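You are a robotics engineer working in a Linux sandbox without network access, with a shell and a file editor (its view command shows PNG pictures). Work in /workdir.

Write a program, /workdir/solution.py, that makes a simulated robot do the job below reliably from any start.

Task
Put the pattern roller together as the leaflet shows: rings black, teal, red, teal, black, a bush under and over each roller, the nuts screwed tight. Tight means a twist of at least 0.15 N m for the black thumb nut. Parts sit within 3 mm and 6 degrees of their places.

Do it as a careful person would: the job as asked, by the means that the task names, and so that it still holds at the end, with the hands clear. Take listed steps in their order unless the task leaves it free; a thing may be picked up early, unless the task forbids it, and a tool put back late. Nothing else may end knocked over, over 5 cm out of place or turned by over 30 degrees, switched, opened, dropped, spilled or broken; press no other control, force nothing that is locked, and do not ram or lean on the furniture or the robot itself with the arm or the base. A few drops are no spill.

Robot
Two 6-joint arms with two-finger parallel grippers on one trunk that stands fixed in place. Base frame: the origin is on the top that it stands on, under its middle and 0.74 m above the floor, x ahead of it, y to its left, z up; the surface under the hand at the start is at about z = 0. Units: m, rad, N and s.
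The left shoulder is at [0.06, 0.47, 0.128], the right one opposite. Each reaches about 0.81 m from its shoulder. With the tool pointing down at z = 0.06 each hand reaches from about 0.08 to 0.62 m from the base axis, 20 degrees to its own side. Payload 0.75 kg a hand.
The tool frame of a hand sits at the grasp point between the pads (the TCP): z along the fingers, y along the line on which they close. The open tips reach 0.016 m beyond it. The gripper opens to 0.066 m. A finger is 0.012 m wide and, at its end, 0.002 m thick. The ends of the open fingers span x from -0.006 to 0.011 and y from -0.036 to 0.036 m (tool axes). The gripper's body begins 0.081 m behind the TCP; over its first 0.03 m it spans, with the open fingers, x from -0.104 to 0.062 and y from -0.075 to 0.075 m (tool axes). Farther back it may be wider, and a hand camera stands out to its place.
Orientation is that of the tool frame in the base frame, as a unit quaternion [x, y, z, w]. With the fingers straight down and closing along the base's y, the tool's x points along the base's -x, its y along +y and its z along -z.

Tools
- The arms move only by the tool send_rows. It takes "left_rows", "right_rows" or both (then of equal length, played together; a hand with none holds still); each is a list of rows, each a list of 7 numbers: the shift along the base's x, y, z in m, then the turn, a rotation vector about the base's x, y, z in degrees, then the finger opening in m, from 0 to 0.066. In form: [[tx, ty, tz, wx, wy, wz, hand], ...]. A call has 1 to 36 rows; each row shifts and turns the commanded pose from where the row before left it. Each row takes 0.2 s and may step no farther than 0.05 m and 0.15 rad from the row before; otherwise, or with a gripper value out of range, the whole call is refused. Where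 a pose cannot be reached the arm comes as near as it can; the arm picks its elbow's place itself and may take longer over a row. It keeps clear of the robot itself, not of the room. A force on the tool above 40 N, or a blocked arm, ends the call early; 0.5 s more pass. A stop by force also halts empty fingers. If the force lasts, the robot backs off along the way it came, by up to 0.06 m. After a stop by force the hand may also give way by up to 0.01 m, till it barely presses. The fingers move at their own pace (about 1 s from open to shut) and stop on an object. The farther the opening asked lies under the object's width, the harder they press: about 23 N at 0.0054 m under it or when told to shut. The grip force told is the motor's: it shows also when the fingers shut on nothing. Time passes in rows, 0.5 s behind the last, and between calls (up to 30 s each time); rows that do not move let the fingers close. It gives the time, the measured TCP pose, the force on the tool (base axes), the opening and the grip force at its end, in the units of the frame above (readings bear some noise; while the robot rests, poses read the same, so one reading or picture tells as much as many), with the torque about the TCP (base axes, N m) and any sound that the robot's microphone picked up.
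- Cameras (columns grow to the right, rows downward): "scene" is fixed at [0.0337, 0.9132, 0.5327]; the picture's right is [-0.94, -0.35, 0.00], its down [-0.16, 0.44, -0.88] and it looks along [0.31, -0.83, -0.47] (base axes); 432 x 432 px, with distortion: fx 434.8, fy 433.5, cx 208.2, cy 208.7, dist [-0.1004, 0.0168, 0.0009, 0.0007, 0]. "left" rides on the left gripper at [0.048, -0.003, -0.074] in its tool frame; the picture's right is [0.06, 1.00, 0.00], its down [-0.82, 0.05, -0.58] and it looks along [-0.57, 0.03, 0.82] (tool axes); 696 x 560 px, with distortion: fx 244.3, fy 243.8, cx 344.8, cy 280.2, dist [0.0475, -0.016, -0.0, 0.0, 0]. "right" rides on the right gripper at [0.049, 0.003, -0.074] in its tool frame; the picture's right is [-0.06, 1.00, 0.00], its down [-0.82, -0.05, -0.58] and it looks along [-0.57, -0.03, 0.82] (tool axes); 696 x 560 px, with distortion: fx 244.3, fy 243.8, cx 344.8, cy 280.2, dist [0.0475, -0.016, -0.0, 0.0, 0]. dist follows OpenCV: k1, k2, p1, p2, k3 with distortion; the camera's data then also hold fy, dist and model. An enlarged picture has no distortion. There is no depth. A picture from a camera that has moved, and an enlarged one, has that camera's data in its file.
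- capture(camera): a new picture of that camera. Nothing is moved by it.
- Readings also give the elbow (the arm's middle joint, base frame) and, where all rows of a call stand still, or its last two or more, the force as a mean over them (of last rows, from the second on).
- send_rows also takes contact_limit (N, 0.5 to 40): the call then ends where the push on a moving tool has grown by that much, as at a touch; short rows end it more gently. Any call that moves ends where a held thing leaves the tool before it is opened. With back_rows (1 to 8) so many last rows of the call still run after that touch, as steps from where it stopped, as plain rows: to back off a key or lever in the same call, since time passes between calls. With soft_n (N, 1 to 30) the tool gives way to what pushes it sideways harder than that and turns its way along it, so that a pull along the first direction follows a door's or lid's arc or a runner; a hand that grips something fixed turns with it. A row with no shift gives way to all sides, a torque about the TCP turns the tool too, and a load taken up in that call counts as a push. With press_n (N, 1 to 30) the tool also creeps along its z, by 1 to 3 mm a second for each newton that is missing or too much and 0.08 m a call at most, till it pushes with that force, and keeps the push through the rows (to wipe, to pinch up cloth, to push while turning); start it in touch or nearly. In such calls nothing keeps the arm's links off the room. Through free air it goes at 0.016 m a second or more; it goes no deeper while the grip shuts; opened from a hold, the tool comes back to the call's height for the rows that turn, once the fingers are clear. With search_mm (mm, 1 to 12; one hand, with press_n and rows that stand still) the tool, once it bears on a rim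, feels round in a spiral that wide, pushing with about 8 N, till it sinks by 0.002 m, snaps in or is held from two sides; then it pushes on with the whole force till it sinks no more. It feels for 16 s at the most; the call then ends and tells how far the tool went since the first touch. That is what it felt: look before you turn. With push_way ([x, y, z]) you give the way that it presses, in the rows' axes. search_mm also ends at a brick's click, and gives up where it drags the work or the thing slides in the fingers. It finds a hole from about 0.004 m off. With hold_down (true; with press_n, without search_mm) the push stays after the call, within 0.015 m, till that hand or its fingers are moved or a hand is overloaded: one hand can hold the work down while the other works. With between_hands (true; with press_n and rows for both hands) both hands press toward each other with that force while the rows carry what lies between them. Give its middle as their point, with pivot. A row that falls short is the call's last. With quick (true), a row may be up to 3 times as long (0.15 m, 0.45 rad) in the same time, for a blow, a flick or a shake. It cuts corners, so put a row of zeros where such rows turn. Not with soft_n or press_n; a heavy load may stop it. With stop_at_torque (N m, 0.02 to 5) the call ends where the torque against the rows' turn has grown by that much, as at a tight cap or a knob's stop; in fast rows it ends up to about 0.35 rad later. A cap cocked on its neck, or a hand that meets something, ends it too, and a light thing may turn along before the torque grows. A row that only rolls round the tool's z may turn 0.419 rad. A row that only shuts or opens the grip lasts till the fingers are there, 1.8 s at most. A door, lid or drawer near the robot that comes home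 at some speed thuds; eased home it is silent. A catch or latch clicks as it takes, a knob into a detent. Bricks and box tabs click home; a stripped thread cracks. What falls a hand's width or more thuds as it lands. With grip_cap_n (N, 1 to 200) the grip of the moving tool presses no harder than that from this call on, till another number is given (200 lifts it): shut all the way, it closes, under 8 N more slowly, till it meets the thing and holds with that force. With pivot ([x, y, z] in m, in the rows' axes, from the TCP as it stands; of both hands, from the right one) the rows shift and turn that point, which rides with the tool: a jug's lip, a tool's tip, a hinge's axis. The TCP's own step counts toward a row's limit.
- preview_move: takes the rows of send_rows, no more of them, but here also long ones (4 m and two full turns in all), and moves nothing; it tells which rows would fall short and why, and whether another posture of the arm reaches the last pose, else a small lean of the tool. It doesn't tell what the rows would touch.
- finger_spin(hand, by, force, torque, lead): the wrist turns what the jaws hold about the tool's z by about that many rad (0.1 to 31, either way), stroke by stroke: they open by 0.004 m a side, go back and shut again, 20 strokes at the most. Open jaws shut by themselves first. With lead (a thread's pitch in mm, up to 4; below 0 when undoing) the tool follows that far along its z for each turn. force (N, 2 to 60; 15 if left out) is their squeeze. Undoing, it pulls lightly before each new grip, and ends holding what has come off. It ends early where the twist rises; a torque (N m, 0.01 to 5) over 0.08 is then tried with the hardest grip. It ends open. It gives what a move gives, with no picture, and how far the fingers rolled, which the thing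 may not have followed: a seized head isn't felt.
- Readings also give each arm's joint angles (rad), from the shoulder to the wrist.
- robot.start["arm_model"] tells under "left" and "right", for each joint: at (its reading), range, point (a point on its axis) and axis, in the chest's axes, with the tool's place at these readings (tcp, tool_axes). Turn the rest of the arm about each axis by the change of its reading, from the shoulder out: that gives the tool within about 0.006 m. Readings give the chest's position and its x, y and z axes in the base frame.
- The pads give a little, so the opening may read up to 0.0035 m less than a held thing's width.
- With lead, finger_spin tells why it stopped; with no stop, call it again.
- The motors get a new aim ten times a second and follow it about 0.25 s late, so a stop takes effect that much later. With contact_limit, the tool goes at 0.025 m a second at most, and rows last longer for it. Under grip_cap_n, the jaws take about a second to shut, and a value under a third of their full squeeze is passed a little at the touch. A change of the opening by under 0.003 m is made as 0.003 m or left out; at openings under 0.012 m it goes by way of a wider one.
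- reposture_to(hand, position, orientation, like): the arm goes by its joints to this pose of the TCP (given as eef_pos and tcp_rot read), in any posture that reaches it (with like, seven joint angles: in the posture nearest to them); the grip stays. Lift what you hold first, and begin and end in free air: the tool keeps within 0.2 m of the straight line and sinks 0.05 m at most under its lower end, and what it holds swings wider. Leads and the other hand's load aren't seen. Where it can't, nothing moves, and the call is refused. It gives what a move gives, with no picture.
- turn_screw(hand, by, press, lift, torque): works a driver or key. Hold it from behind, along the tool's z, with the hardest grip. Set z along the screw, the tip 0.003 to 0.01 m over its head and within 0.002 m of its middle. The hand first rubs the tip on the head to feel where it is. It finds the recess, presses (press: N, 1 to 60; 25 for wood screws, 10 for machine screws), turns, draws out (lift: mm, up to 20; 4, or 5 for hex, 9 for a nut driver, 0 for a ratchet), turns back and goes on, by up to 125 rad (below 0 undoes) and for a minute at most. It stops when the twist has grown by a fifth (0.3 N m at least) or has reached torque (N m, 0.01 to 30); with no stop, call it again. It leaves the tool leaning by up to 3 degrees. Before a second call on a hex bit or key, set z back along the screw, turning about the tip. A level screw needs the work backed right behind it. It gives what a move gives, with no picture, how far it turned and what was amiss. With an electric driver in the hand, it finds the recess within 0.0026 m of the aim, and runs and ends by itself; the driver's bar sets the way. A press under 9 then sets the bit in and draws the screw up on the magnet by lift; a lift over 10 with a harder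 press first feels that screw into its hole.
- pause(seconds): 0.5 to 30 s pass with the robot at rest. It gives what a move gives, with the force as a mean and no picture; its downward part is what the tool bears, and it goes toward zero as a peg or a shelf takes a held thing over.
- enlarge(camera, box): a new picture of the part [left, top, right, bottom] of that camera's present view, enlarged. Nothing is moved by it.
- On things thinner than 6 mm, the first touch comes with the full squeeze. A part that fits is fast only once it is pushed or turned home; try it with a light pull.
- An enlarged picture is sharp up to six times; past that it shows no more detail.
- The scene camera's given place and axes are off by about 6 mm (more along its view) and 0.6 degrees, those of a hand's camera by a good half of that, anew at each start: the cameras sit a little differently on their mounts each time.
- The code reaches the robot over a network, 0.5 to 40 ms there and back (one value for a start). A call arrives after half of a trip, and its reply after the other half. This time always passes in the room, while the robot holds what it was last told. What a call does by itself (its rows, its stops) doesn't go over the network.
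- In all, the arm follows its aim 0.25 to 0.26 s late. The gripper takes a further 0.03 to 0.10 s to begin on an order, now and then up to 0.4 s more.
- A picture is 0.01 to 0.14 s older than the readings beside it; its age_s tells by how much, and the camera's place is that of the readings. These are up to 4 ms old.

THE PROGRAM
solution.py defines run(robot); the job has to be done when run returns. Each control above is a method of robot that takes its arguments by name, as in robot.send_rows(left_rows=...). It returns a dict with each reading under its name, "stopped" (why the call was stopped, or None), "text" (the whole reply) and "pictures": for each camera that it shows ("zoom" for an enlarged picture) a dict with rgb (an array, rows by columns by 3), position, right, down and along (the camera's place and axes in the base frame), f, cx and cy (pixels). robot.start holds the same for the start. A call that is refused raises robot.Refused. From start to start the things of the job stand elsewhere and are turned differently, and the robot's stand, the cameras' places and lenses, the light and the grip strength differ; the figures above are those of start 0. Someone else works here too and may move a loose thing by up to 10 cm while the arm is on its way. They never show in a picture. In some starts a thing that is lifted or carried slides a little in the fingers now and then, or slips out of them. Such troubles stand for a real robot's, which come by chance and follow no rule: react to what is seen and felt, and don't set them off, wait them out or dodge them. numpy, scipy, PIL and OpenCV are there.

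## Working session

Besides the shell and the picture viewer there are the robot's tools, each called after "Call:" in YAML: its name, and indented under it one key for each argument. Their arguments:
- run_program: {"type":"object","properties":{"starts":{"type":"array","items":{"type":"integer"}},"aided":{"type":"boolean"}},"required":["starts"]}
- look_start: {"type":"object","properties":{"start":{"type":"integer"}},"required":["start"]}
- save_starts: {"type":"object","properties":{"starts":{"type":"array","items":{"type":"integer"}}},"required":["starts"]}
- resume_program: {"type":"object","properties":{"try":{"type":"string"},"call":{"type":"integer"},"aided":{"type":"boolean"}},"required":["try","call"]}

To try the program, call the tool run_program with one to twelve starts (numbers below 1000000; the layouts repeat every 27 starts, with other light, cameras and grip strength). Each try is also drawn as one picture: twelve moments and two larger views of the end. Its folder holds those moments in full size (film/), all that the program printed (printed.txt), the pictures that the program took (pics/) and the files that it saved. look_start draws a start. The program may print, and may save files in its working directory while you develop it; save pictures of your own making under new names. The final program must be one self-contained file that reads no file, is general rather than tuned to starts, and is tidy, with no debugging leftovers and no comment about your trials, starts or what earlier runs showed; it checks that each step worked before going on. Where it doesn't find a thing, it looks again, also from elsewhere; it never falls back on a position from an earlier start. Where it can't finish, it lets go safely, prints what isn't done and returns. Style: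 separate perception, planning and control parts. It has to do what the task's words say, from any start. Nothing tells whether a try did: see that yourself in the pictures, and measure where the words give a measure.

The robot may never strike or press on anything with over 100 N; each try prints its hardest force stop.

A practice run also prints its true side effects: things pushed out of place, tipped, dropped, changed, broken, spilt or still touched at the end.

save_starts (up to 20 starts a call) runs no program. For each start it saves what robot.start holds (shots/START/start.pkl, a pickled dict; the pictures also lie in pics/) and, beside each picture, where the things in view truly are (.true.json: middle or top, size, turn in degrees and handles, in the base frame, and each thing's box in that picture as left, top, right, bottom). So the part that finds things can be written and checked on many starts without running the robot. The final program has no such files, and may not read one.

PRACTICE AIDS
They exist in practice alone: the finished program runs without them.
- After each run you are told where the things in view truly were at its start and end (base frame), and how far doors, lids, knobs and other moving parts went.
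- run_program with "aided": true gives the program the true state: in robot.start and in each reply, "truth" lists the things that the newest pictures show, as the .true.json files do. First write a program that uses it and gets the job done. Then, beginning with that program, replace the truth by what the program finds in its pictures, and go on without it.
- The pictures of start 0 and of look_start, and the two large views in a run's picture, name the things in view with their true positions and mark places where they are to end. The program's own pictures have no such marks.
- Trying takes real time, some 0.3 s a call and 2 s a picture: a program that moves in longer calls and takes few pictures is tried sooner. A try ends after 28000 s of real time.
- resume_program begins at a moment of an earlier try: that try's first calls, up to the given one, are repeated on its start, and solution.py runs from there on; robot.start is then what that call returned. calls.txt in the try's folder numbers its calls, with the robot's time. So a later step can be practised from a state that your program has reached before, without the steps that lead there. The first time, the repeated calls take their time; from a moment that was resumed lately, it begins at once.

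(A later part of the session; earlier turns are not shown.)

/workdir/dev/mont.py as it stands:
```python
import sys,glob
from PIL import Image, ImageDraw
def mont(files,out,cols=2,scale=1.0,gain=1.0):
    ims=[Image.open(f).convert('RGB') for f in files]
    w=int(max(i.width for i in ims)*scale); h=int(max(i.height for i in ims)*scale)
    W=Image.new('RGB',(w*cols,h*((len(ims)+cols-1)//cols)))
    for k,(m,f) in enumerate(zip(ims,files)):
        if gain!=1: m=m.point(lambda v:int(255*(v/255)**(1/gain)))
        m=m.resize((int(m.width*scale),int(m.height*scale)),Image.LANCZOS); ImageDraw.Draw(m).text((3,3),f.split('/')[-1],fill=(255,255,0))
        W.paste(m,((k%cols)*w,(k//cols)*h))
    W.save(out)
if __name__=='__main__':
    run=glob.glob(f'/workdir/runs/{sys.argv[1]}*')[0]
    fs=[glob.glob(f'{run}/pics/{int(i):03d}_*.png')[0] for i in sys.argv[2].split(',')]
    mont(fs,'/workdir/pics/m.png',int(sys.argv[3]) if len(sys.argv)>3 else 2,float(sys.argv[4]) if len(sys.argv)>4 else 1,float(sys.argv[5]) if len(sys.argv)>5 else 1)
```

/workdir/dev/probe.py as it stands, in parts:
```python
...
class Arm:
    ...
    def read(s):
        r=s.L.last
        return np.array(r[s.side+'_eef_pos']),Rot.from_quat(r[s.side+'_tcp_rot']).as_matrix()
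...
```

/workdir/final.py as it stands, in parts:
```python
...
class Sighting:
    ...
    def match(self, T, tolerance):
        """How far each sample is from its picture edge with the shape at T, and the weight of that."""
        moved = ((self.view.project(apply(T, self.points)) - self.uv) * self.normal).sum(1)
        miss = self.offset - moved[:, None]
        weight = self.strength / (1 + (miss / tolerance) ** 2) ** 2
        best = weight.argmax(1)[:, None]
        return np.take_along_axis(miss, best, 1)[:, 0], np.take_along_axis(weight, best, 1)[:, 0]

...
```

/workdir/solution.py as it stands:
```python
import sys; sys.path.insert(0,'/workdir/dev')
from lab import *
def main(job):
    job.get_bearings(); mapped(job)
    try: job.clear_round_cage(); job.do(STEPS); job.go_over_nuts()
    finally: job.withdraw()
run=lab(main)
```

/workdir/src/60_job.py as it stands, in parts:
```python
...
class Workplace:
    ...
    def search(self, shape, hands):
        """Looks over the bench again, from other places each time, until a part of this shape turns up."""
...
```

```bash
cd /workdir; cp -r src src_044; python dev/build.py solution.py; cp solution.py sol_044.py; python - <<'E'
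import ast,re
t=open('/workdir/solution.py').read(); tree=ast.parse(t)
print(ast.get_docstring(tree)); print('---- imports'); print([l for l in t.split('\n') if re.match(r'\s*(import|from) ',l)])
print('---- comments'); [print(i+1,l.strip()[l.strip().index('#'):]) for i,l in enumerate(t.split('\n')) if '#' in l and '====' not in l]
print('---- prints/files'); [print(i+1,l.strip()) for i,l in enumerate(t.split('\n')) if re.search(r'\bprint\(|\bopen\(|pickle|imwrite|\.save\(|truth|sleep',l)]
print('---- words'); [print(i+1,l.strip()[:150]) for i,l in enumerate(t.split('\n')) if re.search(r'(?i)\b(trial|layout|earlier run|debug|todo|practice|tuned|start \d|runs?\b)',l)]
E
python -c "
import importlib.util as u; s=u.spec_from_file_location('s','/workdir/solution.py'); m=u.module_from_spec(s); s.loader.exec_module(m); print('imports fine', callable(m.run))"; rm -rf __pycache__
```

```text
lines 2599 longest 146
Assembles the pattern roller: bushes, rings, foam roller, handle, side plate and thumb nuts.
---- imports
['import os', 'import contextlib', 'import copy', 'import functools', 'import itertools', 'import math', 'from collections import namedtuple', 'import cv2', 'import numpy as np', 'from scipy.spatial.transform import Rotation']
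---- comments
29 # Geometry
186 # Arm model
341 # Perception: fitting a shape's edges to a picture
344 # A cue weighs the log colours so that the sum is higher inside an edge than outside it.
565 # score: mean support of the visible edge samples; weakest: that on the worst side; information: about the pivot, without the prior
597 # Perception: what the things look like
599 # The world frame has its origin on the table under the cage's middle rod, with y toward the end rod.
600 # A shape lists its edges as an eye sees them, a sample every so many pixels (spacing). The edges of a
601 # pale one may vanish in a burnt-out picture. A part is looked at with pixels no smaller than finest.
863 # Perception: where the cameras are
951 # Perception: where the parts are
954 # The board's hue, and those of the parts beside it
1279 # Planning: free space and ways through it
1309 # Cross sections of a finger in mm: z, then x from and to, then y beyond the pad from and to.
1499 # Planning: how to hold a part, take it and put it down
1502 # held: the part's pose in the tool frame; width: between the pads
1504 # poses: the part's equivalent poses there, each with a cost; the rest are heights above them:
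1505 # hover to begin from, and entered, the highest at which it may be let go
1507 # back: how far off the hand begins its approach
1509 # pose: the part's pose at the seat; release: how far above that it is let go
1511 # start: the tool's pose behind the part; stroke: its shift from there
1517 # Tilts in degrees at which a part may be put on the board, each with a cost
1734 # Control: one arm with its gripper and camera
1951 # Control: the two arms at the bench
2206 # The job
2234 # the hand at work in each failed attempt at the present step
2235 # nut: the hand that turned it, and the middle of its seat as that hand found it
2336 # the side plate hides most of the cage
---- prints/files
2410 print(f"The {part.shape.name} was felt to go on, but can't be made out there.")
2529 print(f"{task}: {trouble}")
2585 print(f"Withdrawing the {hand.side} hand: {trouble}")
2595 print("The pattern roller is assembled.")
2598 print(f"Stopped because {trouble}. Not done: {missing or 'the last check of the nuts'}.")
---- words
1405 chance, trials = np.random.default_rng(0), []
1407 trials.append([self.raised(q, height) for q, height in zip((start, goal), lift) if height])
1409 trials.append([self.raised(q, height) for q, height in zip((start, middle, goal), (lift[0], max(lift) + 0.06, lift[1])) if height])
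1410 trials.sort(key=lambda vias: sum(map(stride, [start, *vias], [*vias, goal])))
1412 trials.append([self.raised(start + (goal - start) * share + chance.normal(size=6) * (0.1, 0.1, 0.15, 0.1, 0.2, 0.3),
1414 for vias in trials:
2588 def run(robot):
imports fine True
```

```bash
cd /workdir; sed -n 1,30p solution.py; sed -n 1396,1420p solution.py; python -c "print([(s,s%27) for s in (247,251,254,266,271,276,280,285,290,294,300,312)])"
```

```text
"""Assembles the pattern roller: bushes, rings, foam roller, handle, side plate and thumb nuts."""
import os

os.environ.setdefault("OPENBLAS_NUM_THREADS", "1")

import contextlib
import copy
import functools
import itertools
import math
from collections import namedtuple

import cv2
import numpy as np
from scipy.spatial.transform import Rotation

cv2.setNumThreads(1)

MM = 0.001
DEG = math.pi / 180
EX, EY, EZ = np.eye(3)


class Trouble(Exception):
    """A step did not work out."""


# ======================================================================================
# Geometry
# ======================================================================================
            if (self.room(postures) < need).any():
                return False
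        return True

    def route(self, start, goal):
        """Postures to stop by on a clear way from start to goal."""
        end_room = self.room([start, goal])
        if self.is_clear([start, goal], end_room):
            return [goal]
        chance, trials = np.random.default_rng(0), []
        for lift in itertools.product((0, 0.04, 0.08, 0.14, 0.22), repeat=2):
            trials.append([self.raised(q, height) for q, height in zip((start, goal), lift) if height])
            middle = (start + goal) / 2
            trials.append([self.raised(q, height) for q, height in zip((start, middle, goal), (lift[0], max(lift) + 0.06, lift[1])) if height])
        trials.sort(key=lambda vias: sum(map(stride, [start, *vias], [*vias, goal])))
        for _ in range(120):
            trials.append([self.raised(start + (goal - start) * share + chance.normal(size=6) * (0.1, 0.1, 0.15, 0.1, 0.2, 0.3),
                                       chance.uniform(0.03, 0.25)) for share in chance.uniform((0, 0.6), (0.4, 1))])
        for vias in trials:
            if vias and all(self.model.ease(q) > 0 for q in vias) and self.is_clear([start, *vias, goal], end_room):
                return [*vias, goal]
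        raise Trouble("there is no clear way")

    def raised(self, q, height):
        """A posture with the hand higher up; where the arm is too short for that, it swings up."""
[(247, 4), (251, 8), (254, 11), (266, 23), (271, 1), (276, 6), (280, 10), (285, 15), (290, 20), (294, 24), (300, 3), (312, 15)]
```

```bash
cd /workdir; sed -i 's/\btrials\b/detours/g' src/40_plan.py; python dev/build.py solution.py; cp solution.py sol_044.py; grep -c detours solution.py; ls runs | grep -E "start(247|251|254|266|272|276|279|285|290|294|300|315)$"; ls shots | grep -E "^(247|251|254|266|272|276|279|285|290|294|300|315)$"
```

```text
lines 2599 longest 146
6
```

Call:
run_program:
  starts: [247,251,254,266,272,276,279,285,290,294,300,315]

```text
start 247: the program ran to its end; ended at 1363 s after 913 calls; force stops 0; side effects: none; picture: runs/045_start247/film.png
truly, at the start (base frame, m): white bush middle [0.341, 0.181, 0.019], turned 84.0 degrees; white bush middle [0.358, 0.405, 0.019], turned 2.0 degrees; white bush middle [0.451, 0.327, 0.019], turned -147.0 degrees; white bush middle [0.418, 0.266, 0.019], turned 9.0 degrees; foam feed roller middle [0.367, -0.137, 0.062], turned -26.0 degrees; black stripe ring middle [0.212, 0.411, 0.021], turned 76.0 degrees; teal dot ring middle [0.195, 0.161, 0.023], turned 13.0 degrees; red leaf ring middle [0.317, 0.296, 0.032], turned -161.0 degrees; teal dot ring middle [0.197, 0.291, 0.023], turned 104.0 degrees; black stripe ring middle [0.444, 0.196, 0.021], turned -23.0 degrees; roller handle middle [0.265, -0.277, 0.07], turned -90.0 degrees; blue side plate middle [0.455, 0.04, 0.029], turned -90.0 degrees; black thumb nut middle [0.557, -0.378, 0.01], turned -10.0 degrees; black thumb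 nut middle [0.394, -0.426, 0.01], turned -91.0 degrees; black thumb nut middle [0.329, -0.208, 0.024], turned -35.0 degrees; roller cage middle [0.33, 0.04, 0.094], turned -90.0 degrees
truly, at the end (base frame, m): foam feed roller middle [0.33, 0.041, 0.098], turned -27.0 degrees; black stripe ring middle [0.33, 0.094, 0.139], turned -83.0 degrees; teal dot ring middle [0.33, 0.094, 0.071], turned -15.0 degrees; red leaf ring middle [0.33, 0.094, 0.098], turned 169.0 degrees; teal dot ring middle [0.329, 0.094, 0.124], turned 97.0 degrees; black stripe ring middle [0.33, 0.094, 0.056], turned -85.0 degrees; roller handle middle [0.329, -0.074, 0.098], turned -90.0 degrees; blue side plate middle [0.33, 0.04, 0.159], turned -90.0 degrees; black thumb nut middle [0.33, -0.013, 0.172], turned 175.0 degrees; black thumb nut middle [0.33, 0.093, 0.171], turned 77.0 degrees; black thumb nut middle [0.33, 0.04, 0.171], turned -89.0 degrees; cork block middle [0.35, -0.49, 0.014], turned 0.0 degrees; putty tub middle [0.345, -0.575, 0.019], turned -90.0 degrees; chalk box middle [0.35, -0.658, 0.011], turned 0.0 degrees; green t-shirt middle [0.106, -0.715, 0.042], its own corners (two of the hem, then the upper outer ends) [[-0.017, -0.717, 0.004], [0.121, -0.695, 0.001], [0.014, -0.841, 0.002], [0.033, -0.653, 0.001]], the middle of its top edge [0.235, -0.744, 0.004], 13% lying open; red scrap tray middle [0.155, 0.735, 0.018], turned -90.0 degrees
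The pattern roller is assembled.

start 251: the program ran to its end; ended at 1371 s after 901 calls; force stops 0; side effects: none; picture: runs/045_start251/film.png
truly, at the start (base frame, m): white bush middle [0.423, -0.014, 0.019], turned -175.0 degrees; white bush middle [0.415, 0.272, 0.019], turned -5.0 degrees; white bush middle [0.373, 0.41, 0.019], turned -42.0 degrees; foam feed roller middle [0.488, -0.209, 0.062], turned 117.0 degrees; black stripe ring middle [0.215, 0.366, 0.021], turned 135.0 degrees; teal dot ring middle [0.2, 0.218, 0.023], turned -173.0 degrees; red leaf ring middle [0.247, 0.046, 0.032], turned 62.0 degrees; teal dot ring middle [0.312, 0.249, 0.023], turned 89.0 degrees; black stripe ring middle [0.406, 0.158, 0.021], turned 53.0 degrees; roller handle middle [0.181, -0.093, 0.036], turned 86.0 degrees; blue side plate middle [0.469, 0.026, 0.029], turned -90.0 degrees; black thumb nut middle [0.521, -0.327, 0.024], turned 170.0 degrees; black thumb nut middle [0.366, -0.334, 0.024], turned 126.0 degrees; black thumb nut middle [0.3, -0.403, 0.024], turned 174.0 degrees; chalk box middle [0.35, -0.658, 0.011], turned 0.0 degrees; putty tub middle [0.345, -0.575, 0.019], turned -90.0 degrees
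truly, at the end (base frame, m): foam feed roller middle [0.345, 0.027, 0.098], turned 144.0 degrees; black stripe ring middle [0.344, 0.079, 0.139], turned 88.0 degrees; teal dot ring middle [0.344, 0.08, 0.071], turned 93.0 degrees; red leaf ring middle [0.344, 0.079, 0.098], turned 78.0 degrees; teal dot ring middle [0.344, 0.08, 0.124], turned 74.0 degrees; black stripe ring middle [0.344, 0.079, 0.056], turned 57.0 degrees; roller handle middle [0.344, -0.087, 0.098], turned -90.0 degrees; blue side plate middle [0.344, 0.026, 0.159], turned -90.0 degrees; black thumb nut middle [0.344, 0.079, 0.171], turned -94.0 degrees; black thumb nut middle [0.344, 0.026, 0.171], turned 116.0 degrees; black thumb nut middle [0.344, -0.027, 0.172], turned 98.0 degrees; cork block middle [0.35, -0.49, 0.014], turned 0.0 degrees; putty tub middle [0.345, -0.575, 0.019], turned -90.0 degrees; chalk box middle [0.35, -0.658, 0.011], turned 0.0 degrees; green t-shirt middle [0.106, -0.715, 0.042], its own corners (two of the hem, then the upper outer ends) [[-0.017, -0.717, 0.004], [0.121, -0.695, 0.001], [0.014, -0.841, 0.002], [0.033, -0.653, 0.001]], the middle of its top edge [0.235, -0.744, 0.004], 13% lying open; red scrap tray middle [0.155, 0.735, 0.018], turned -90.0 degrees
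The pattern roller is assembled.

start 254: the program ran to its end; ended at 1239 s after 832 calls; force stops 0; side effects: none; picture: runs/045_start254/film.png
truly, at the start (base frame, m): white bush middle [0.488, 0.035, 0.019], turned 66.0 degrees; white bush middle [0.528, 0.324, 0.005], turned -116.0 degrees; white bush middle [0.407, 0.351, 0.019], turned 116.0 degrees; white bush middle [0.348, 0.385, 0.019], turned 12.0 degrees; foam feed roller middle [0.453, -0.12, 0.062], turned -41.0 degrees; black stripe ring middle [0.238, 0.404, 0.021], turned -176.0 degrees; teal dot ring middle [0.25, 0.316, 0.023], turned -41.0 degrees; red leaf ring middle [0.263, 0.095, 0.032], turned -10.0 degrees; teal dot ring middle [0.169, 0.09, 0.017], turned -7.0 degrees; black stripe ring middle [0.359, 0.219, 0.021], turned 96.0 degrees; roller handle middle [0.238, -0.262, 0.043], turned 16.0 degrees; blue side plate middle [0.455, 0.04, 0.029], turned -90.0 degrees; black thumb nut middle [0.496, -0.215, 0.024], turned 96.0 degrees; black thumb nut middle [0.245, -0.333, 0.024], turned 22.0 degrees; black thumb nut middle [0.232, -0.072, 0.024], turned -174.0 degrees; cork block middle [0.35, -0.49, 0.014], turned 0.0 degrees
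truly, at the end (base frame, m): foam feed roller middle [0.329, 0.041, 0.098], turned -75.0 degrees; black stripe ring middle [0.331, 0.093, 0.056], turned 78.0 degrees; teal dot ring middle [0.331, 0.093, 0.124], turned -75.0 degrees; red leaf ring middle [0.331, 0.093, 0.098], turned 60.0 degrees; teal dot ring middle [0.331, 0.093, 0.071], turned 80.0 degrees; black stripe ring middle [0.331, 0.094, 0.139], turned 126.0 degrees; roller handle middle [0.329, -0.073, 0.098], turned -90.0 degrees; blue side plate middle [0.33, 0.04, 0.159], turned -90.0 degrees; black thumb nut middle [0.33, 0.093, 0.171], turned 164.0 degrees; black thumb nut middle [0.33, -0.013, 0.172], turned 95.0 degrees; black thumb nut middle [0.33, 0.04, 0.171], turned -90.0 degrees; cork block middle [0.35, -0.49, 0.014], turned 0.0 degrees; putty tub middle [0.345, -0.575, 0.019], turned -90.0 degrees; chalk box middle [0.35, -0.658, 0.011], turned 0.0 degrees; green t-shirt middle [0.106, -0.715, 0.042], its own corners (two of the hem, then the upper outer ends) [[-0.017, -0.717, 0.004], [0.121, -0.695, 0.001], [0.014, -0.841, 0.002], [0.033, -0.653, 0.001]], the middle of its top edge [0.235, -0.745, 0.004], 13% lying open; red scrap tray middle [0.155, 0.735, 0.018], turned -90.0 degrees
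The pattern roller is assembled.

start 266: the program ran to its end; ended at 1351 s after 887 calls; force stops 0; side effects: none; picture: runs/045_start266/film.png
truly, at the start (base frame, m): white bush middle [0.399, 0.051, 0.019], turned 84.0 degrees; white bush middle [0.494, 0.425, 0.019], turned -133.0 degrees; white bush middle [0.329, 0.378, 0.019], turned 88.0 degrees; white bush middle [0.396, 0.401, 0.019], turned 48.0 degrees; foam feed roller middle [0.336, -0.165, 0.062], turned 179.0 degrees; black stripe ring middle [0.396, 0.3, 0.021], turned 86.0 degrees; teal dot ring middle [0.265, 0.21, 0.023], turned -90.0 degrees; red leaf ring middle [0.187, 0.233, 0.032], turned 41.0 degrees; teal dot ring middle [0.252, 0.074, 0.023], turned -90.0 degrees; black stripe ring middle [0.381, 0.196, 0.021], turned 49.0 degrees; roller handle middle [0.265, -0.277, 0.07], turned -90.0 degrees; blue side plate middle [0.455, 0.04, 0.029], turned -90.0 degrees; black thumb nut middle [0.431, -0.378, 0.024], turned 151.0 degrees; black thumb nut middle [0.337, -0.449, 0.012], turned 80.0 degrees; black thumb nut middle [0.368, -0.241, 0.024], turned 89.0 degrees; roller cage middle [0.33, 0.04, 0.094], turned -90.0 degrees
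truly, at the end (base frame, m): foam feed roller middle [0.33, 0.04, 0.098], turned 162.0 degrees; black stripe ring middle [0.33, 0.092, 0.139], turned 59.0 degrees; teal dot ring middle [0.33, 0.093, 0.124], turned -103.0 degrees; red leaf ring middle [0.33, 0.092, 0.098], turned 44.0 degrees; teal dot ring middle [0.33, 0.093, 0.071], turned -105.0 degrees; black stripe ring middle [0.331, 0.092, 0.056], turned -1.0 degrees; roller handle middle [0.329, -0.074, 0.098], turned -90.0 degrees; blue side plate middle [0.331, 0.04, 0.159], turned -90.0 degrees; black thumb nut middle [0.33, 0.093, 0.171], turned -61.0 degrees; black thumb nut middle [0.33, -0.013, 0.172], turned -39.0 degrees; black thumb nut middle [0.33, 0.04, 0.172], turned 161.0 degrees; cork block middle [0.35, -0.49, 0.014], turned 0.0 degrees; putty tub middle [0.345, -0.575, 0.019], turned -90.0 degrees; chalk box middle [0.35, -0.658, 0.011], turned 0.0 degrees; green t-shirt middle [0.106, -0.715, 0.042], its own corners (two of the hem, then the upper outer ends) [[-0.017, -0.717, 0.004], [0.121, -0.695, 0.001], [0.014, -0.841, 0.002], [0.033, -0.653, 0.001]], the middle of its top edge [0.235, -0.744, 0.004], 13% lying open; red scrap tray middle [0.155, 0.735, 0.018], turned -90.0 degrees
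The pattern roller is assembled.

start 272: the program ran to its end; ended at 1369 s after 918 calls; force stops 0; side effects: none; picture: runs/045_start272/film.png
truly, at the start (base frame, m): white bush middle [0.448, -0.064, 0.019], turned -67.0 degrees; white bush middle [0.436, 0.283, 0.019], turned 14.0 degrees; white bush middle [0.488, 0.43, 0.019], turned -170.0 degrees; white bush middle [0.438, 0.326, 0.019], turned -4.0 degrees; foam feed roller middle [0.469, -0.128, 0.062], turned -15.0 degrees; black stripe ring middle [0.283, 0.448, 0.018], turned -113.0 degrees; teal dot ring middle [0.227, 0.186, 0.023], turned 163.0 degrees; red leaf ring middle [0.341, 0.338, 0.032], turned -113.0 degrees; teal dot ring middle [0.176, 0.328, 0.019], turned -152.0 degrees; black stripe ring middle [0.38, 0.177, 0.021], turned 161.0 degrees; roller handle middle [0.265, -0.277, 0.07], turned -90.0 degrees; blue side plate middle [0.455, 0.04, 0.029], turned -90.0 degrees; black thumb nut middle [0.452, -0.396, 0.024], turned 47.0 degrees; black thumb nut middle [0.318, -0.176, 0.024], turned 2.0 degrees; black thumb nut middle [0.209, -0.29, 0.024], turned -119.0 degrees; roller cage middle [0.33, 0.04, 0.094], turned -90.0 degrees
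truly, at the end (base frame, m): foam feed roller middle [0.329, 0.04, 0.098], turned 75.0 degrees; black stripe ring middle [0.33, 0.093, 0.139], turned 105.0 degrees; teal dot ring middle [0.33, 0.093, 0.071], turned 128.0 degrees; red leaf ring middle [0.331, 0.093, 0.098], turned -173.0 degrees; teal dot ring middle [0.33, 0.093, 0.124], turned -39.0 degrees; black stripe ring middle [0.331, 0.093, 0.056], turned 146.0 degrees; roller handle middle [0.329, -0.074, 0.098], turned -90.0 degrees; blue side plate middle [0.33, 0.04, 0.159], turned -91.0 degrees; black thumb nut middle [0.33, -0.013, 0.172], turned 84.0 degrees; black thumb nut middle [0.33, 0.04, 0.171], turned 158.0 degrees; black thumb nut middle [0.33, 0.093, 0.171], turned -31.0 degrees; cork block middle [0.35, -0.49, 0.014], turned 0.0 degrees; putty tub middle [0.345, -0.575, 0.019], turned -90.0 degrees; chalk box middle [0.35, -0.658, 0.011], turned 0.0 degrees; green t-shirt middle [0.106, -0.715, 0.042], its own corners (two of the hem, then the upper outer ends) [[-0.017, -0.717, 0.004], [0.121, -0.695, 0.001], [0.014, -0.841, 0.002], [0.033, -0.653, 0.001]], the middle of its top edge [0.235, -0.745, 0.004], 13% lying open; red scrap tray middle [0.155, 0.735, 0.018], turned -90.0 degrees
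foam roller, middle rod: the foam roller isn't where it was
side plate, middle rod: the side plate didn't go on
The pattern roller is assembled.

start 276: the program ran to its end; ended at 1391 s after 927 calls; force stops 0; side effects: none; picture: runs/045_start276/film.png
truly, at the start (base frame, m): white bush middle [0.388, 0.054, 0.019], turned -74.0 degrees; white bush middle [0.334, 0.419, 0.019], turned -131.0 degrees; white bush middle [0.39, 0.421, 0.019], turned 166.0 degrees; white bush middle [0.502, 0.374, 0.019], turned -133.0 degrees; foam feed roller middle [0.487, -0.161, 0.062], turned 107.0 degrees; black stripe ring middle [0.265, 0.435, 0.021], turned 170.0 degrees; teal dot ring middle [0.255, 0.301, 0.023], turned -131.0 degrees; red leaf ring middle [0.365, 0.34, 0.032], turned -90.0 degrees; teal dot ring middle [0.171, 0.116, 0.018], turned -66.0 degrees; black stripe ring middle [0.479, 0.236, 0.021], turned -106.0 degrees; roller handle middle [0.265, -0.277, 0.07], turned -90.0 degrees; blue side plate middle [0.455, 0.04, 0.029], turned -90.0 degrees; black thumb nut middle [0.169, -0.206, 0.01], turned -29.0 degrees; roller cage middle [0.33, 0.04, 0.094], turned -90.0 degrees; roller board middle [0.35, 0.02, 0.027], turned -90.0 degrees; pattern roller leaflet middle [0.632, 0.02, 0.133], turned -90.0 degrees
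truly, at the end (base frame, m): white bush middle [0.33, 0.093, 0.15], turned 134.0 degrees; foam feed roller middle [0.33, 0.041, 0.098], turned 166.0 degrees; black stripe ring middle [0.33, 0.094, 0.139], turned 108.0 degrees; teal dot ring middle [0.33, 0.093, 0.124], turned -133.0 degrees; red leaf ring middle [0.33, 0.093, 0.098], turned -139.0 degrees; teal dot ring middle [0.33, 0.094, 0.071], turned -81.0 degrees; black stripe ring middle [0.33, 0.093, 0.056], turned -160.0 degrees; roller handle middle [0.329, -0.074, 0.098], turned -90.0 degrees; blue side plate middle [0.33, 0.04, 0.159], turned -90.0 degrees; black thumb nut middle [0.33, -0.013, 0.172], turned 164.0 degrees; black thumb nut middle [0.33, 0.093, 0.171], turned -158.0 degrees; black thumb nut middle [0.33, 0.04, 0.171], turned -78.0 degrees; cork block middle [0.35, -0.49, 0.014], turned 0.0 degrees; putty tub middle [0.345, -0.575, 0.019], turned -90.0 degrees; chalk box middle [0.35, -0.658, 0.011], turned 0.0 degrees; green t-shirt middle [0.106, -0.715, 0.042], its own corners (two of the hem, then the upper outer ends) [[-0.017, -0.717, 0.004], [0.121, -0.695, 0.001], [0.014, -0.841, 0.002], [0.033, -0.653, 0.001]], the middle of its top edge [0.235, -0.744, 0.004], 13% lying open
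white bush, middle rod: the white bush can't be made out in the fingers
white bush, middle rod: the white bush can't be made out in the fingers
white bush, middle rod: the white bush can't be made out in the fingers
white bush, middle rod: the left arm was held up: stopped in row 35 (left hand): the held thing left the tool; the commanded pose is now the measured one
black ring, end rod: the black ring can't be made out in the fingers
black ring, end rod: the black ring can't be made out in the fingers
The pattern roller is assembled.

start 279: the program ran to its end; ended at 1219 s after 798 calls; force stops 0; side effects: none; picture: runs/045_start279/film.png
truly, at the start (base frame, m): white bush middle [0.414, 0.128, 0.019], turned -107.0 degrees; white bush middle [0.282, 0.436, 0.019], turned -151.0 degrees; white bush middle [0.303, 0.374, 0.019], turned -131.0 degrees; white bush middle [0.394, 0.475, 0.005], turned -49.0 degrees; foam feed roller middle [0.321, -0.141, 0.062], turned 9.0 degrees; black stripe ring middle [0.529, 0.419, 0.016], turned 12.0 degrees; teal dot ring middle [0.165, 0.235, 0.017], turned 156.0 degrees; red leaf ring middle [0.198, 0.356, 0.032], turned -140.0 degrees; teal dot ring middle [0.18, 0.037, 0.021], turned 180.0 degrees; black stripe ring middle [0.365, 0.24, 0.021], turned -90.0 degrees; roller handle middle [0.213, -0.211, 0.027], turned 37.0 degrees; blue side plate middle [0.455, 0.04, 0.029], turned -90.0 degrees; black thumb nut middle [0.454, -0.326, 0.024], turned -87.0 degrees; black thumb nut middle [0.24, -0.085, 0.024], turned -98.0 degrees; black thumb nut middle [0.309, -0.287, 0.024], turned -147.0 degrees; roller cage middle [0.33, 0.04, 0.094], turned -90.0 degrees
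truly, at the end (base frame, m): foam feed roller middle [0.33, 0.041, 0.098], turned -37.0 degrees; black stripe ring middle [0.33, 0.093, 0.056], turned -93.0 degrees; teal dot ring middle [0.331, 0.093, 0.124], turned -95.0 degrees; red leaf ring middle [0.331, 0.093, 0.098], turned -147.0 degrees; teal dot ring middle [0.33, 0.094, 0.071], turned -104.0 degrees; black stripe ring middle [0.331, 0.093, 0.139], turned -48.0 degrees; roller handle middle [0.329, -0.074, 0.098], turned -90.0 degrees; blue side plate middle [0.33, 0.041, 0.159], turned -90.0 degrees; black thumb nut middle [0.33, -0.013, 0.172], turned 71.0 degrees; black thumb nut middle [0.33, 0.04, 0.172], turned 25.0 degrees; black thumb nut middle [0.33, 0.093, 0.172], turned 118.0 degrees; cork block middle [0.35, -0.49, 0.014], turned 0.0 degrees; putty tub middle [0.345, -0.575, 0.019], turned -90.0 degrees; chalk box middle [0.35, -0.658, 0.011], turned 0.0 degrees; green t-shirt middle [0.106, -0.715, 0.042], its own corners (two of the hem, then the upper outer ends) [[-0.017, -0.717, 0.004], [0.121, -0.695, 0.001], [0.014, -0.841, 0.002], [0.033, -0.653, 0.001]], the middle of its top edge [0.235, -0.745, 0.004], 13% lying open; red scrap tray middle [0.155, 0.735, 0.018], turned -90.0 degrees
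The pattern roller is assembled.

start 285: the program ran to its end; ended at 1284 s after 831 calls; force stops 0; side effects: none; picture: runs/045_start285/film.png
truly, at the start (base frame, m): white bush middle [0.393, 0.096, 0.019], turned 101.0 degrees; white bush middle [0.278, 0.448, 0.011], turned -164.0 degrees; white bush middle [0.522, 0.428, 0.012], turned 52.0 degrees; white bush middle [0.393, 0.403, 0.019], turned -107.0 degrees; foam feed roller middle [0.416, -0.112, 0.062], turned 164.0 degrees; black stripe ring middle [0.43, 0.264, 0.021], turned -151.0 degrees; teal dot ring middle [0.178, 0.12, 0.02], turned -65.0 degrees; red leaf ring middle [0.266, 0.086, 0.032], turned -177.0 degrees; teal dot ring middle [0.244, 0.317, 0.023], turned -56.0 degrees; black stripe ring middle [0.372, 0.17, 0.021], turned -163.0 degrees; roller handle middle [0.265, -0.277, 0.07], turned -90.0 degrees; blue side plate middle [0.455, 0.04, 0.029], turned -90.0 degrees; black thumb nut middle [0.432, -0.255, 0.024], turned -79.0 degrees; black thumb nut middle [0.313, -0.252, 0.024], turned -120.0 degrees; black thumb nut middle [0.191, -0.163, 0.024], turned -69.0 degrees; roller cage middle [0.33, 0.04, 0.094], turned -90.0 degrees
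truly, at the end (base frame, m): foam feed roller middle [0.329, 0.04, 0.098], turned 102.0 degrees; black stripe ring middle [0.331, 0.093, 0.139], turned 177.0 degrees; teal dot ring middle [0.33, 0.094, 0.071], turned 40.0 degrees; red leaf ring middle [0.331, 0.093, 0.098], turned 135.0 degrees; teal dot ring middle [0.331, 0.093, 0.124], turned -93.0 degrees; black stripe ring middle [0.331, 0.093, 0.056], turned 163.0 degrees; roller handle middle [0.329, -0.074, 0.098], turned -90.0 degrees; blue side plate middle [0.33, 0.04, 0.159], turned -90.0 degrees; black thumb nut middle [0.33, -0.013, 0.172], turned 121.0 degrees; black thumb nut middle [0.33, 0.093, 0.171], turned 118.0 degrees; black thumb nut middle [0.33, 0.04, 0.171], turned 151.0 degrees; cork block middle [0.35, -0.49, 0.014], turned 0.0 degrees; putty tub middle [0.345, -0.575, 0.019], turned -90.0 degrees; chalk box middle [0.35, -0.658, 0.011], turned 0.0 degrees; green t-shirt middle [0.106, -0.715, 0.042], its own corners (two of the hem, then the upper outer ends) [[-0.017, -0.717, 0.004], [0.121, -0.695, 0.001], [0.014, -0.841, 0.002], [0.033, -0.653, 0.001]], the middle of its top edge [0.235, -0.744, 0.004], 13% lying open; red scrap tray middle [0.155, 0.735, 0.018], turned -90.0 degrees
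black ring, end rod: the black ring isn't where it was
The pattern roller is assembled.

start 290: the program ran to its end; ended at 1318 s after 850 calls; force stops 0; side effects: none; picture: runs/045_start290/film.png
truly, at the start (base frame, m): white bush middle [0.397, -0.027, 0.019], turned -61.0 degrees; white bush middle [0.483, 0.411, 0.019], turned -21.0 degrees; white bush middle [0.314, 0.447, 0.012], turned 171.0 degrees; white bush middle [0.542, 0.276, 0.005], turned 42.0 degrees; foam feed roller middle [0.382, -0.118, 0.062], turned -44.0 degrees; black stripe ring middle [0.29, 0.384, 0.021], turned 83.0 degrees; teal dot ring middle [0.179, 0.28, 0.021], turned -48.0 degrees; red leaf ring middle [0.365, 0.34, 0.032], turned -90.0 degrees; teal dot ring middle [0.245, 0.089, 0.023], turned 79.0 degrees; black stripe ring middle [0.353, 0.225, 0.021], turned 118.0 degrees; roller handle middle [0.265, -0.277, 0.07], turned -90.0 degrees; blue side plate middle [0.455, 0.04, 0.029], turned -90.0 degrees; black thumb nut middle [0.474, -0.351, 0.024], turned 111.0 degrees; black thumb nut middle [0.211, -0.225, 0.024], turned 57.0 degrees; black thumb nut middle [0.273, -0.031, 0.024], turned -1.0 degrees; roller cage middle [0.33, 0.04, 0.094], turned -90.0 degrees
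truly, at the end (base frame, m): foam feed roller middle [0.33, 0.039, 0.098], turned 0.0 degrees; black stripe ring middle [0.33, 0.093, 0.056], turned -68.0 degrees; teal dot ring middle [0.33, 0.093, 0.124], turned 59.0 degrees; red leaf ring middle [0.33, 0.093, 0.098], turned -138.0 degrees; teal dot ring middle [0.33, 0.093, 0.071], turned 49.0 degrees; black stripe ring middle [0.33, 0.093, 0.139], turned 91.0 degrees; roller handle middle [0.329, -0.074, 0.098], turned -90.0 degrees; blue side plate middle [0.33, 0.04, 0.159], turned -91.0 degrees; black thumb nut middle [0.33, -0.013, 0.172], turned 55.0 degrees; black thumb nut middle [0.33, 0.093, 0.171], turned 145.0 degrees; black thumb nut middle [0.33, 0.04, 0.171], turned 140.0 degrees; cork block middle [0.35, -0.49, 0.014], turned 0.0 degrees; putty tub middle [0.345, -0.575, 0.019], turned -90.0 degrees; chalk box middle [0.35, -0.658, 0.011], turned 0.0 degrees; green t-shirt middle [0.106, -0.715, 0.042], its own corners (two of the hem, then the upper outer ends) [[-0.017, -0.717, 0.004], [0.121, -0.695, 0.001], [0.014, -0.841, 0.002], [0.033, -0.653, 0.001]], the middle of its top edge [0.235, -0.744, 0.004], 13% lying open; red scrap tray middle [0.155, 0.735, 0.018], turned -90.0 degrees
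The pattern roller is assembled.

start 294: the program ran to its end; ended at 1325 s after 882 calls; force stops 0; side effects: none; picture: runs/045_start294/film.png
truly, at the start (base frame, m): white bush middle [0.475, -0.084, 0.019], turned 21.0 degrees; white bush middle [0.494, 0.358, 0.019], turned 104.0 degrees; white bush middle [0.446, 0.323, 0.019], turned 124.0 degrees; white bush middle [0.251, 0.451, 0.011], turned -1.0 degrees; foam feed roller middle [0.343, -0.099, 0.062], turned -146.0 degrees; black stripe ring middle [0.249, 0.376, 0.021], turned 95.0 degrees; teal dot ring middle [0.252, 0.172, 0.023], turned 152.0 degrees; red leaf ring middle [0.163, 0.065, 0.026], turned -111.0 degrees; teal dot ring middle [0.203, 0.285, 0.023], turned -77.0 degrees; black stripe ring middle [0.461, 0.234, 0.021], turned 36.0 degrees; roller handle middle [0.265, -0.277, 0.07], turned -90.0 degrees; blue side plate middle [0.455, 0.04, 0.029], turned -90.0 degrees; black thumb nut middle [0.506, -0.398, 0.024], turned -173.0 degrees; black thumb nut middle [0.224, -0.113, 0.024], turned 17.0 degrees; black thumb nut middle [0.167, -0.171, 0.01], turned -17.0 degrees; roller cage middle [0.33, 0.04, 0.094], turned -90.0 degrees
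truly, at the end (base frame, m): white bush middle [0.352, 0.041, 0.151], turned -158.0 degrees; foam feed roller middle [0.33, 0.04, 0.098], turned 156.0 degrees; black stripe ring middle [0.33, 0.092, 0.139], turned 40.0 degrees; teal dot ring middle [0.33, 0.093, 0.071], turned 140.0 degrees; red leaf ring middle [0.33, 0.092, 0.098], turned -59.0 degrees; teal dot ring middle [0.33, 0.092, 0.124], turned -88.0 degrees; black stripe ring middle [0.33, 0.093, 0.056], turned -44.0 degrees; roller handle middle [0.329, -0.074, 0.098], turned -90.0 degrees; blue side plate middle [0.33, 0.04, 0.159], turned -90.0 degrees; black thumb nut middle [0.33, -0.013, 0.172], turned 92.0 degrees; black thumb nut middle [0.33, 0.04, 0.171], turned 145.0 degrees; black thumb nut middle [0.33, 0.093, 0.171], turned 121.0 degrees; cork block middle [0.35, -0.49, 0.014], turned 0.0 degrees; putty tub middle [0.345, -0.575, 0.019], turned -90.0 degrees; chalk box middle [0.35, -0.658, 0.011], turned 0.0 degrees; green t-shirt middle [0.106, -0.715, 0.042], its own corners (two of the hem, then the upper outer ends) [[-0.017, -0.717, 0.004], [0.121, -0.695, 0.001], [0.014, -0.841, 0.002], [0.033, -0.653, 0.001]], the middle of its top edge [0.235, -0.745, 0.004], 13% lying open
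white bush, middle rod: the white bush didn't go on
The white bush was felt to go on, but can't be made out there.
The pattern roller is assembled.

start 300: the program ran to its end; ended at 1322 s after 861 calls; force stops 0; side effects: none; picture: runs/045_start300/film.png
truly, at the start (base frame, m): white bush middle [0.414, 0.088, 0.019], turned 17.0 degrees; white bush middle [0.468, 0.405, 0.019], turned -41.0 degrees; white bush middle [0.424, 0.284, 0.019], turned -135.0 degrees; white bush middle [0.527, 0.353, 0.005], turned -19.0 degrees; foam feed roller middle [0.393, -0.066, 0.062], turned 1.0 degrees; black stripe ring middle [0.209, 0.418, 0.021], turned 79.0 degrees; teal dot ring middle [0.206, 0.159, 0.023], turned 123.0 degrees; red leaf ring middle [0.167, 0.258, 0.027], turned -10.0 degrees; teal dot ring middle [0.273, 0.266, 0.023], turned 21.0 degrees; black stripe ring middle [0.344, 0.17, 0.021], turned -132.0 degrees; roller handle middle [0.265, -0.277, 0.07], turned -90.0 degrees; blue side plate middle [0.455, 0.04, 0.029], turned -90.0 degrees; black thumb nut middle [0.475, -0.319, 0.024], turned -79.0 degrees; black thumb nut middle [0.196, -0.255, 0.024], turned -68.0 degrees; black thumb nut middle [0.129, -0.147, 0.012], turned -140.0 degrees; roller cage middle [0.33, 0.04, 0.094], turned -90.0 degrees
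truly, at the end (base frame, m): foam feed roller middle [0.329, 0.04, 0.098], turned 31.0 degrees; black stripe ring middle [0.33, 0.093, 0.139], turned 42.0 degrees; teal dot ring middle [0.33, 0.093, 0.071], turned -179.0 degrees; red leaf ring middle [0.33, 0.093, 0.098], turned 94.0 degrees; teal dot ring middle [0.33, 0.093, 0.124], turned 4.0 degrees; black stripe ring middle [0.33, 0.093, 0.056], turned -116.0 degrees; roller handle middle [0.329, -0.074, 0.098], turned -90.0 degrees; blue side plate middle [0.331, 0.04, 0.159], turned -90.0 degrees; black thumb nut middle [0.33, -0.013, 0.172], turned 11.0 degrees; black thumb nut middle [0.33, 0.093, 0.171], turned -47.0 degrees; black thumb nut middle [0.33, 0.04, 0.172], turned 63.0 degrees; cork block middle [0.35, -0.49, 0.014], turned 0.0 degrees; putty tub middle [0.345, -0.575, 0.019], turned -90.0 degrees; chalk box middle [0.35, -0.658, 0.011], turned 0.0 degrees; green t-shirt middle [0.106, -0.715, 0.042], its own corners (two of the hem, then the upper outer ends) [[-0.017, -0.717, 0.004], [0.121, -0.695, 0.001], [0.014, -0.841, 0.002], [0.033, -0.653, 0.001]], the middle of its top edge [0.235, -0.744, 0.004], 13% lying open; red scrap tray middle [0.155, 0.735, 0.018], turned -90.0 degrees
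The pattern roller is assembled.

start 315: the program ran to its end; ended at 1357 s after 881 calls; force stops 0; side effects: none; picture: runs/045_start315/film.png
truly, at the start (base frame, m): white bush middle [0.376, 0.169, 0.019], turned -34.0 degrees; white bush middle [0.196, 0.366, 0.019], turned -133.0 degrees; white bush middle [0.377, 0.453, 0.005], turned -71.0 degrees; white bush middle [0.538, 0.318, 0.005], turned 18.0 degrees; foam feed roller middle [0.328, -0.18, 0.062], turned -159.0 degrees; black stripe ring middle [0.417, 0.344, 0.021], turned 103.0 degrees; teal dot ring middle [0.277, 0.168, 0.023], turned -104.0 degrees; red leaf ring middle [0.277, 0.264, 0.032], turned 80.0 degrees; teal dot ring middle [0.181, 0.201, 0.021], turned 146.0 degrees; black stripe ring middle [0.443, 0.23, 0.021], turned 7.0 degrees; roller handle middle [0.215, 0.007, 0.043], turned 7.0 degrees; blue side plate middle [0.455, 0.04, 0.029], turned -90.0 degrees; black thumb nut middle [0.495, -0.298, 0.024], turned -22.0 degrees; black thumb nut middle [0.222, -0.099, 0.024], turned -81.0 degrees; black thumb nut middle [0.395, -0.208, 0.024], turned -53.0 degrees; roller cage middle [0.33, 0.04, 0.094], turned -90.0 degrees
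truly, at the end (base frame, m): foam feed roller middle [0.33, 0.04, 0.098], turned 170.0 degrees; black stripe ring middle [0.331, 0.093, 0.056], turned 114.0 degrees; teal dot ring middle [0.331, 0.094, 0.071], turned -80.0 degrees; red leaf ring middle [0.331, 0.093, 0.098], turned 62.0 degrees; teal dot ring middle [0.33, 0.094, 0.124], turned -93.0 degrees; black stripe ring middle [0.331, 0.094, 0.139], turned -8.0 degrees; roller handle middle [0.329, -0.074, 0.098], turned -90.0 degrees; blue side plate middle [0.331, 0.041, 0.159], turned -90.0 degrees; black thumb nut middle [0.33, -0.013, 0.172], turned -175.0 degrees; black thumb nut middle [0.33, 0.04, 0.172], turned 137.0 degrees; black thumb nut middle [0.33, 0.093, 0.172], turned 11.0 degrees; cork block middle [0.35, -0.49, 0.014], turned 0.0 degrees; putty tub middle [0.345, -0.575, 0.019], turned -90.0 degrees; chalk box middle [0.35, -0.658, 0.011], turned 0.0 degrees; green t-shirt middle [0.106, -0.715, 0.042], its own corners (two of the hem, then the upper outer ends) [[-0.017, -0.717, 0.004], [0.121, -0.695, 0.001], [0.014, -0.841, 0.002], [0.033, -0.653, 0.001]], the middle of its top edge [0.235, -0.744, 0.004], 13% lying open; red scrap tray middle [0.155, 0.735, 0.018], turned -90.0 degrees
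side plate, middle rod: the right arm was held up: stopped in row 5 (right hand): the held thing left the tool; the commanded pose is now the measured one
The pattern roller is assembled.
```

```bash
cd /workdir; d=runs/045_start294; cat $d/printed.txt; ls $d/pics | wc -l; ls $d/pics | sed -n '120,215p' | grep png | tr '\n' ' '; echo; head -5 $d/calls.txt; cat dev/mv.py
```

```text
white bush, middle rod: the white bush didn't go on
The white bush was felt to go on, but can't be made out there.
The pattern roller is assembled.
342
210_zoom.png 216_zoom.png 218_left.png 219_zoom.png 235_zoom.png 238_left.png 239_zoom.png 241_zoom.png 248_zoom.png 250_left.png 251_zoom.png 262_zoom.png 265_left.png 266_zoom.png 268_zoom.png 273_zoom.png 276_left.png 277_zoom.png 288_zoom.png 291_left.png 292_zoom.png 296_zoom.png 302_zoom.png 304_left.png 305_zoom.png 324_zoom.png 327_left.png 328_zoom.png 331_zoom.png 339_zoom.png 341_left.png 342_zoom.png 352_zoom.png 355_left.png 356_zoom.png 360_zoom.png 365_zoom.png 367_left.png 368_zoom.png 387_left.png 388_zoom.png 412_zoom.png 415_left.png 416_zoom.png 418_left.png 419_zoom.png 422_right.png 423_zoom.png 
1 4.0 s send_rows
2 4.7 s reposture_to
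3 10.2 s send_rows
4 10.9 s reposture_to
5 14.6 s send_rows
"mv.py RUN idx,idx cols scale gain : montage of the program's pictures with the best fits drawn"
import sys; sys.path.insert(0,'/workdir/dev')
from lab import *
from mont import mont
def loadpic(path):
    P=json.load(open(path[:-4]+'.json')); P['rgb']=np.array(Image.open(path).convert('RGB')); return P
def files_of(run): return [f for f in sorted(glob.glob(run+'/pics/*.png'),key=lambda f:int(os.path.basename(f).split('_')[0])) if not os.path.basename(f).startswith('000_')]
def getview(run,n,V):
    v=View(loadpic(files_of(run)[-len(V):][n-1])); d=V[n]; v.T=d['T']; v.q=d['q']; v.opening=d['opening']; Fingers(v.opening).mask(v,v.T@inverse(d['mount'])); v.info=d; return v
if __name__=='__main__':
    run=sorted(glob.glob(f'/workdir/runs/{sys.argv[1]}*'))[0]; V,F=pickle.load(open(run+'/views.pkl','rb')); fs=[]; os.makedirs('/tmp/o',exist_ok=True)
    for n in map(int,sys.argv[2].split(',')):
        v=getview(run,abs(n),V); img=(255*(v.rgb/255)**.7).astype(np.uint8)
        for key,(sc,c,T,T0) in [x for x in F.get(n,{}).items() if x[0][0] in SHAPES]:
            img=draw(v,SHAPES[key[0]],v.T@T,img); u=np.clip(v.project(apply(v.T@T,[0,0,0])),20,(640,540)).astype(int); cv2.putText(img,'%s %.2f'%(key[0][:3],sc),tuple(map(int,u)),0,.55,(0,255,255),2)
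        fs.append(f'/tmp/o/p{n}.png'); Image.fromarray(img).save(fs[-1])
    mont(fs,'/workdir/pics/m.png',int(sys.argv[3]) if len(sys.argv)>3 else 3,float(sys.argv[4]) if len(sys.argv)>4 else .7,float(sys.argv[5]) if len(sys.argv)>5 else 1)
```

```bash
cd /workdir; python - <<'E'
import sys; sys.path.insert(0,'dev')
from mont import mont
d='runs/045_start294/pics/'
mont([d+n+'.png' for n in('360_zoom','365_zoom','367_left','368_zoom','387_left','388_zoom','412_zoom','415_left','416_zoom','418_left','419_zoom','423_zoom')],'/workdir/pics/m.png',4,.55,1)
E
sed -n 366,425p runs/045_start294/calls.txt | cut -c1-100 | awk '{printf "%s %s %s | ", $1,$2,$4} NR%6==0{print ""}'
```

```text
366 610.9 send_rows | 367 614.5 send_rows | 368 615.4 send_rows | 369 616.3 send_rows | 370 617.8 send_rows | 371 617.8 enlarge | 
372 619.8 send_rows | 373 626.2 send_rows | 374 626.2 capture | 375 627.4 enlarge | 376 631.6 send_rows | 377 631.6 capture | 
378 632.7 enlarge | 379 638.1 send_rows | 380 643.8 send_rows | 381 643.8 capture | 382 644.2 enlarge | 383 648.0 send_rows | 
384 648.1 capture | 385 649.4 enlarge | 386 650.6 send_rows | 387 654.6 send_rows | 388 654.6 enlarge | 389 656.2 send_rows | 
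390 657.7 send_rows | 391 659.4 send_rows | 392 660.3 send_rows | 393 662.4 send_rows | 394 662.4 enlarge | 395 666.9 send_rows | 
396 666.9 capture | 397 667.2 enlarge | 398 669.6 send_rows | 399 671.1 send_rows | 400 672.6 send_rows | 401 674.1 send_rows | 
402 675.7 send_rows | 403 677.2 send_rows | 404 678.7 send_rows | 405 680.2 send_rows | 406 681.7 send_rows | 407 683.0 send_rows | 
408 684.3 send_rows | 409 685.6 send_rows | 410 687.0 send_rows | 411 687.9 send_rows | 412 692.0 send_rows | 413 692.0 enlarge | 
414 697.9 send_rows | 415 702.3 send_rows | 416 702.4 capture | 417 702.7 enlarge | 418 703.7 send_rows | 419 709.9 send_rows | 
420 709.9 enlarge | 421 711.4 send_rows | 422 713.0 send_rows | 423 714.3 send_rows | 424 715.2 send_rows | 425 716.5 send_rows | 
```

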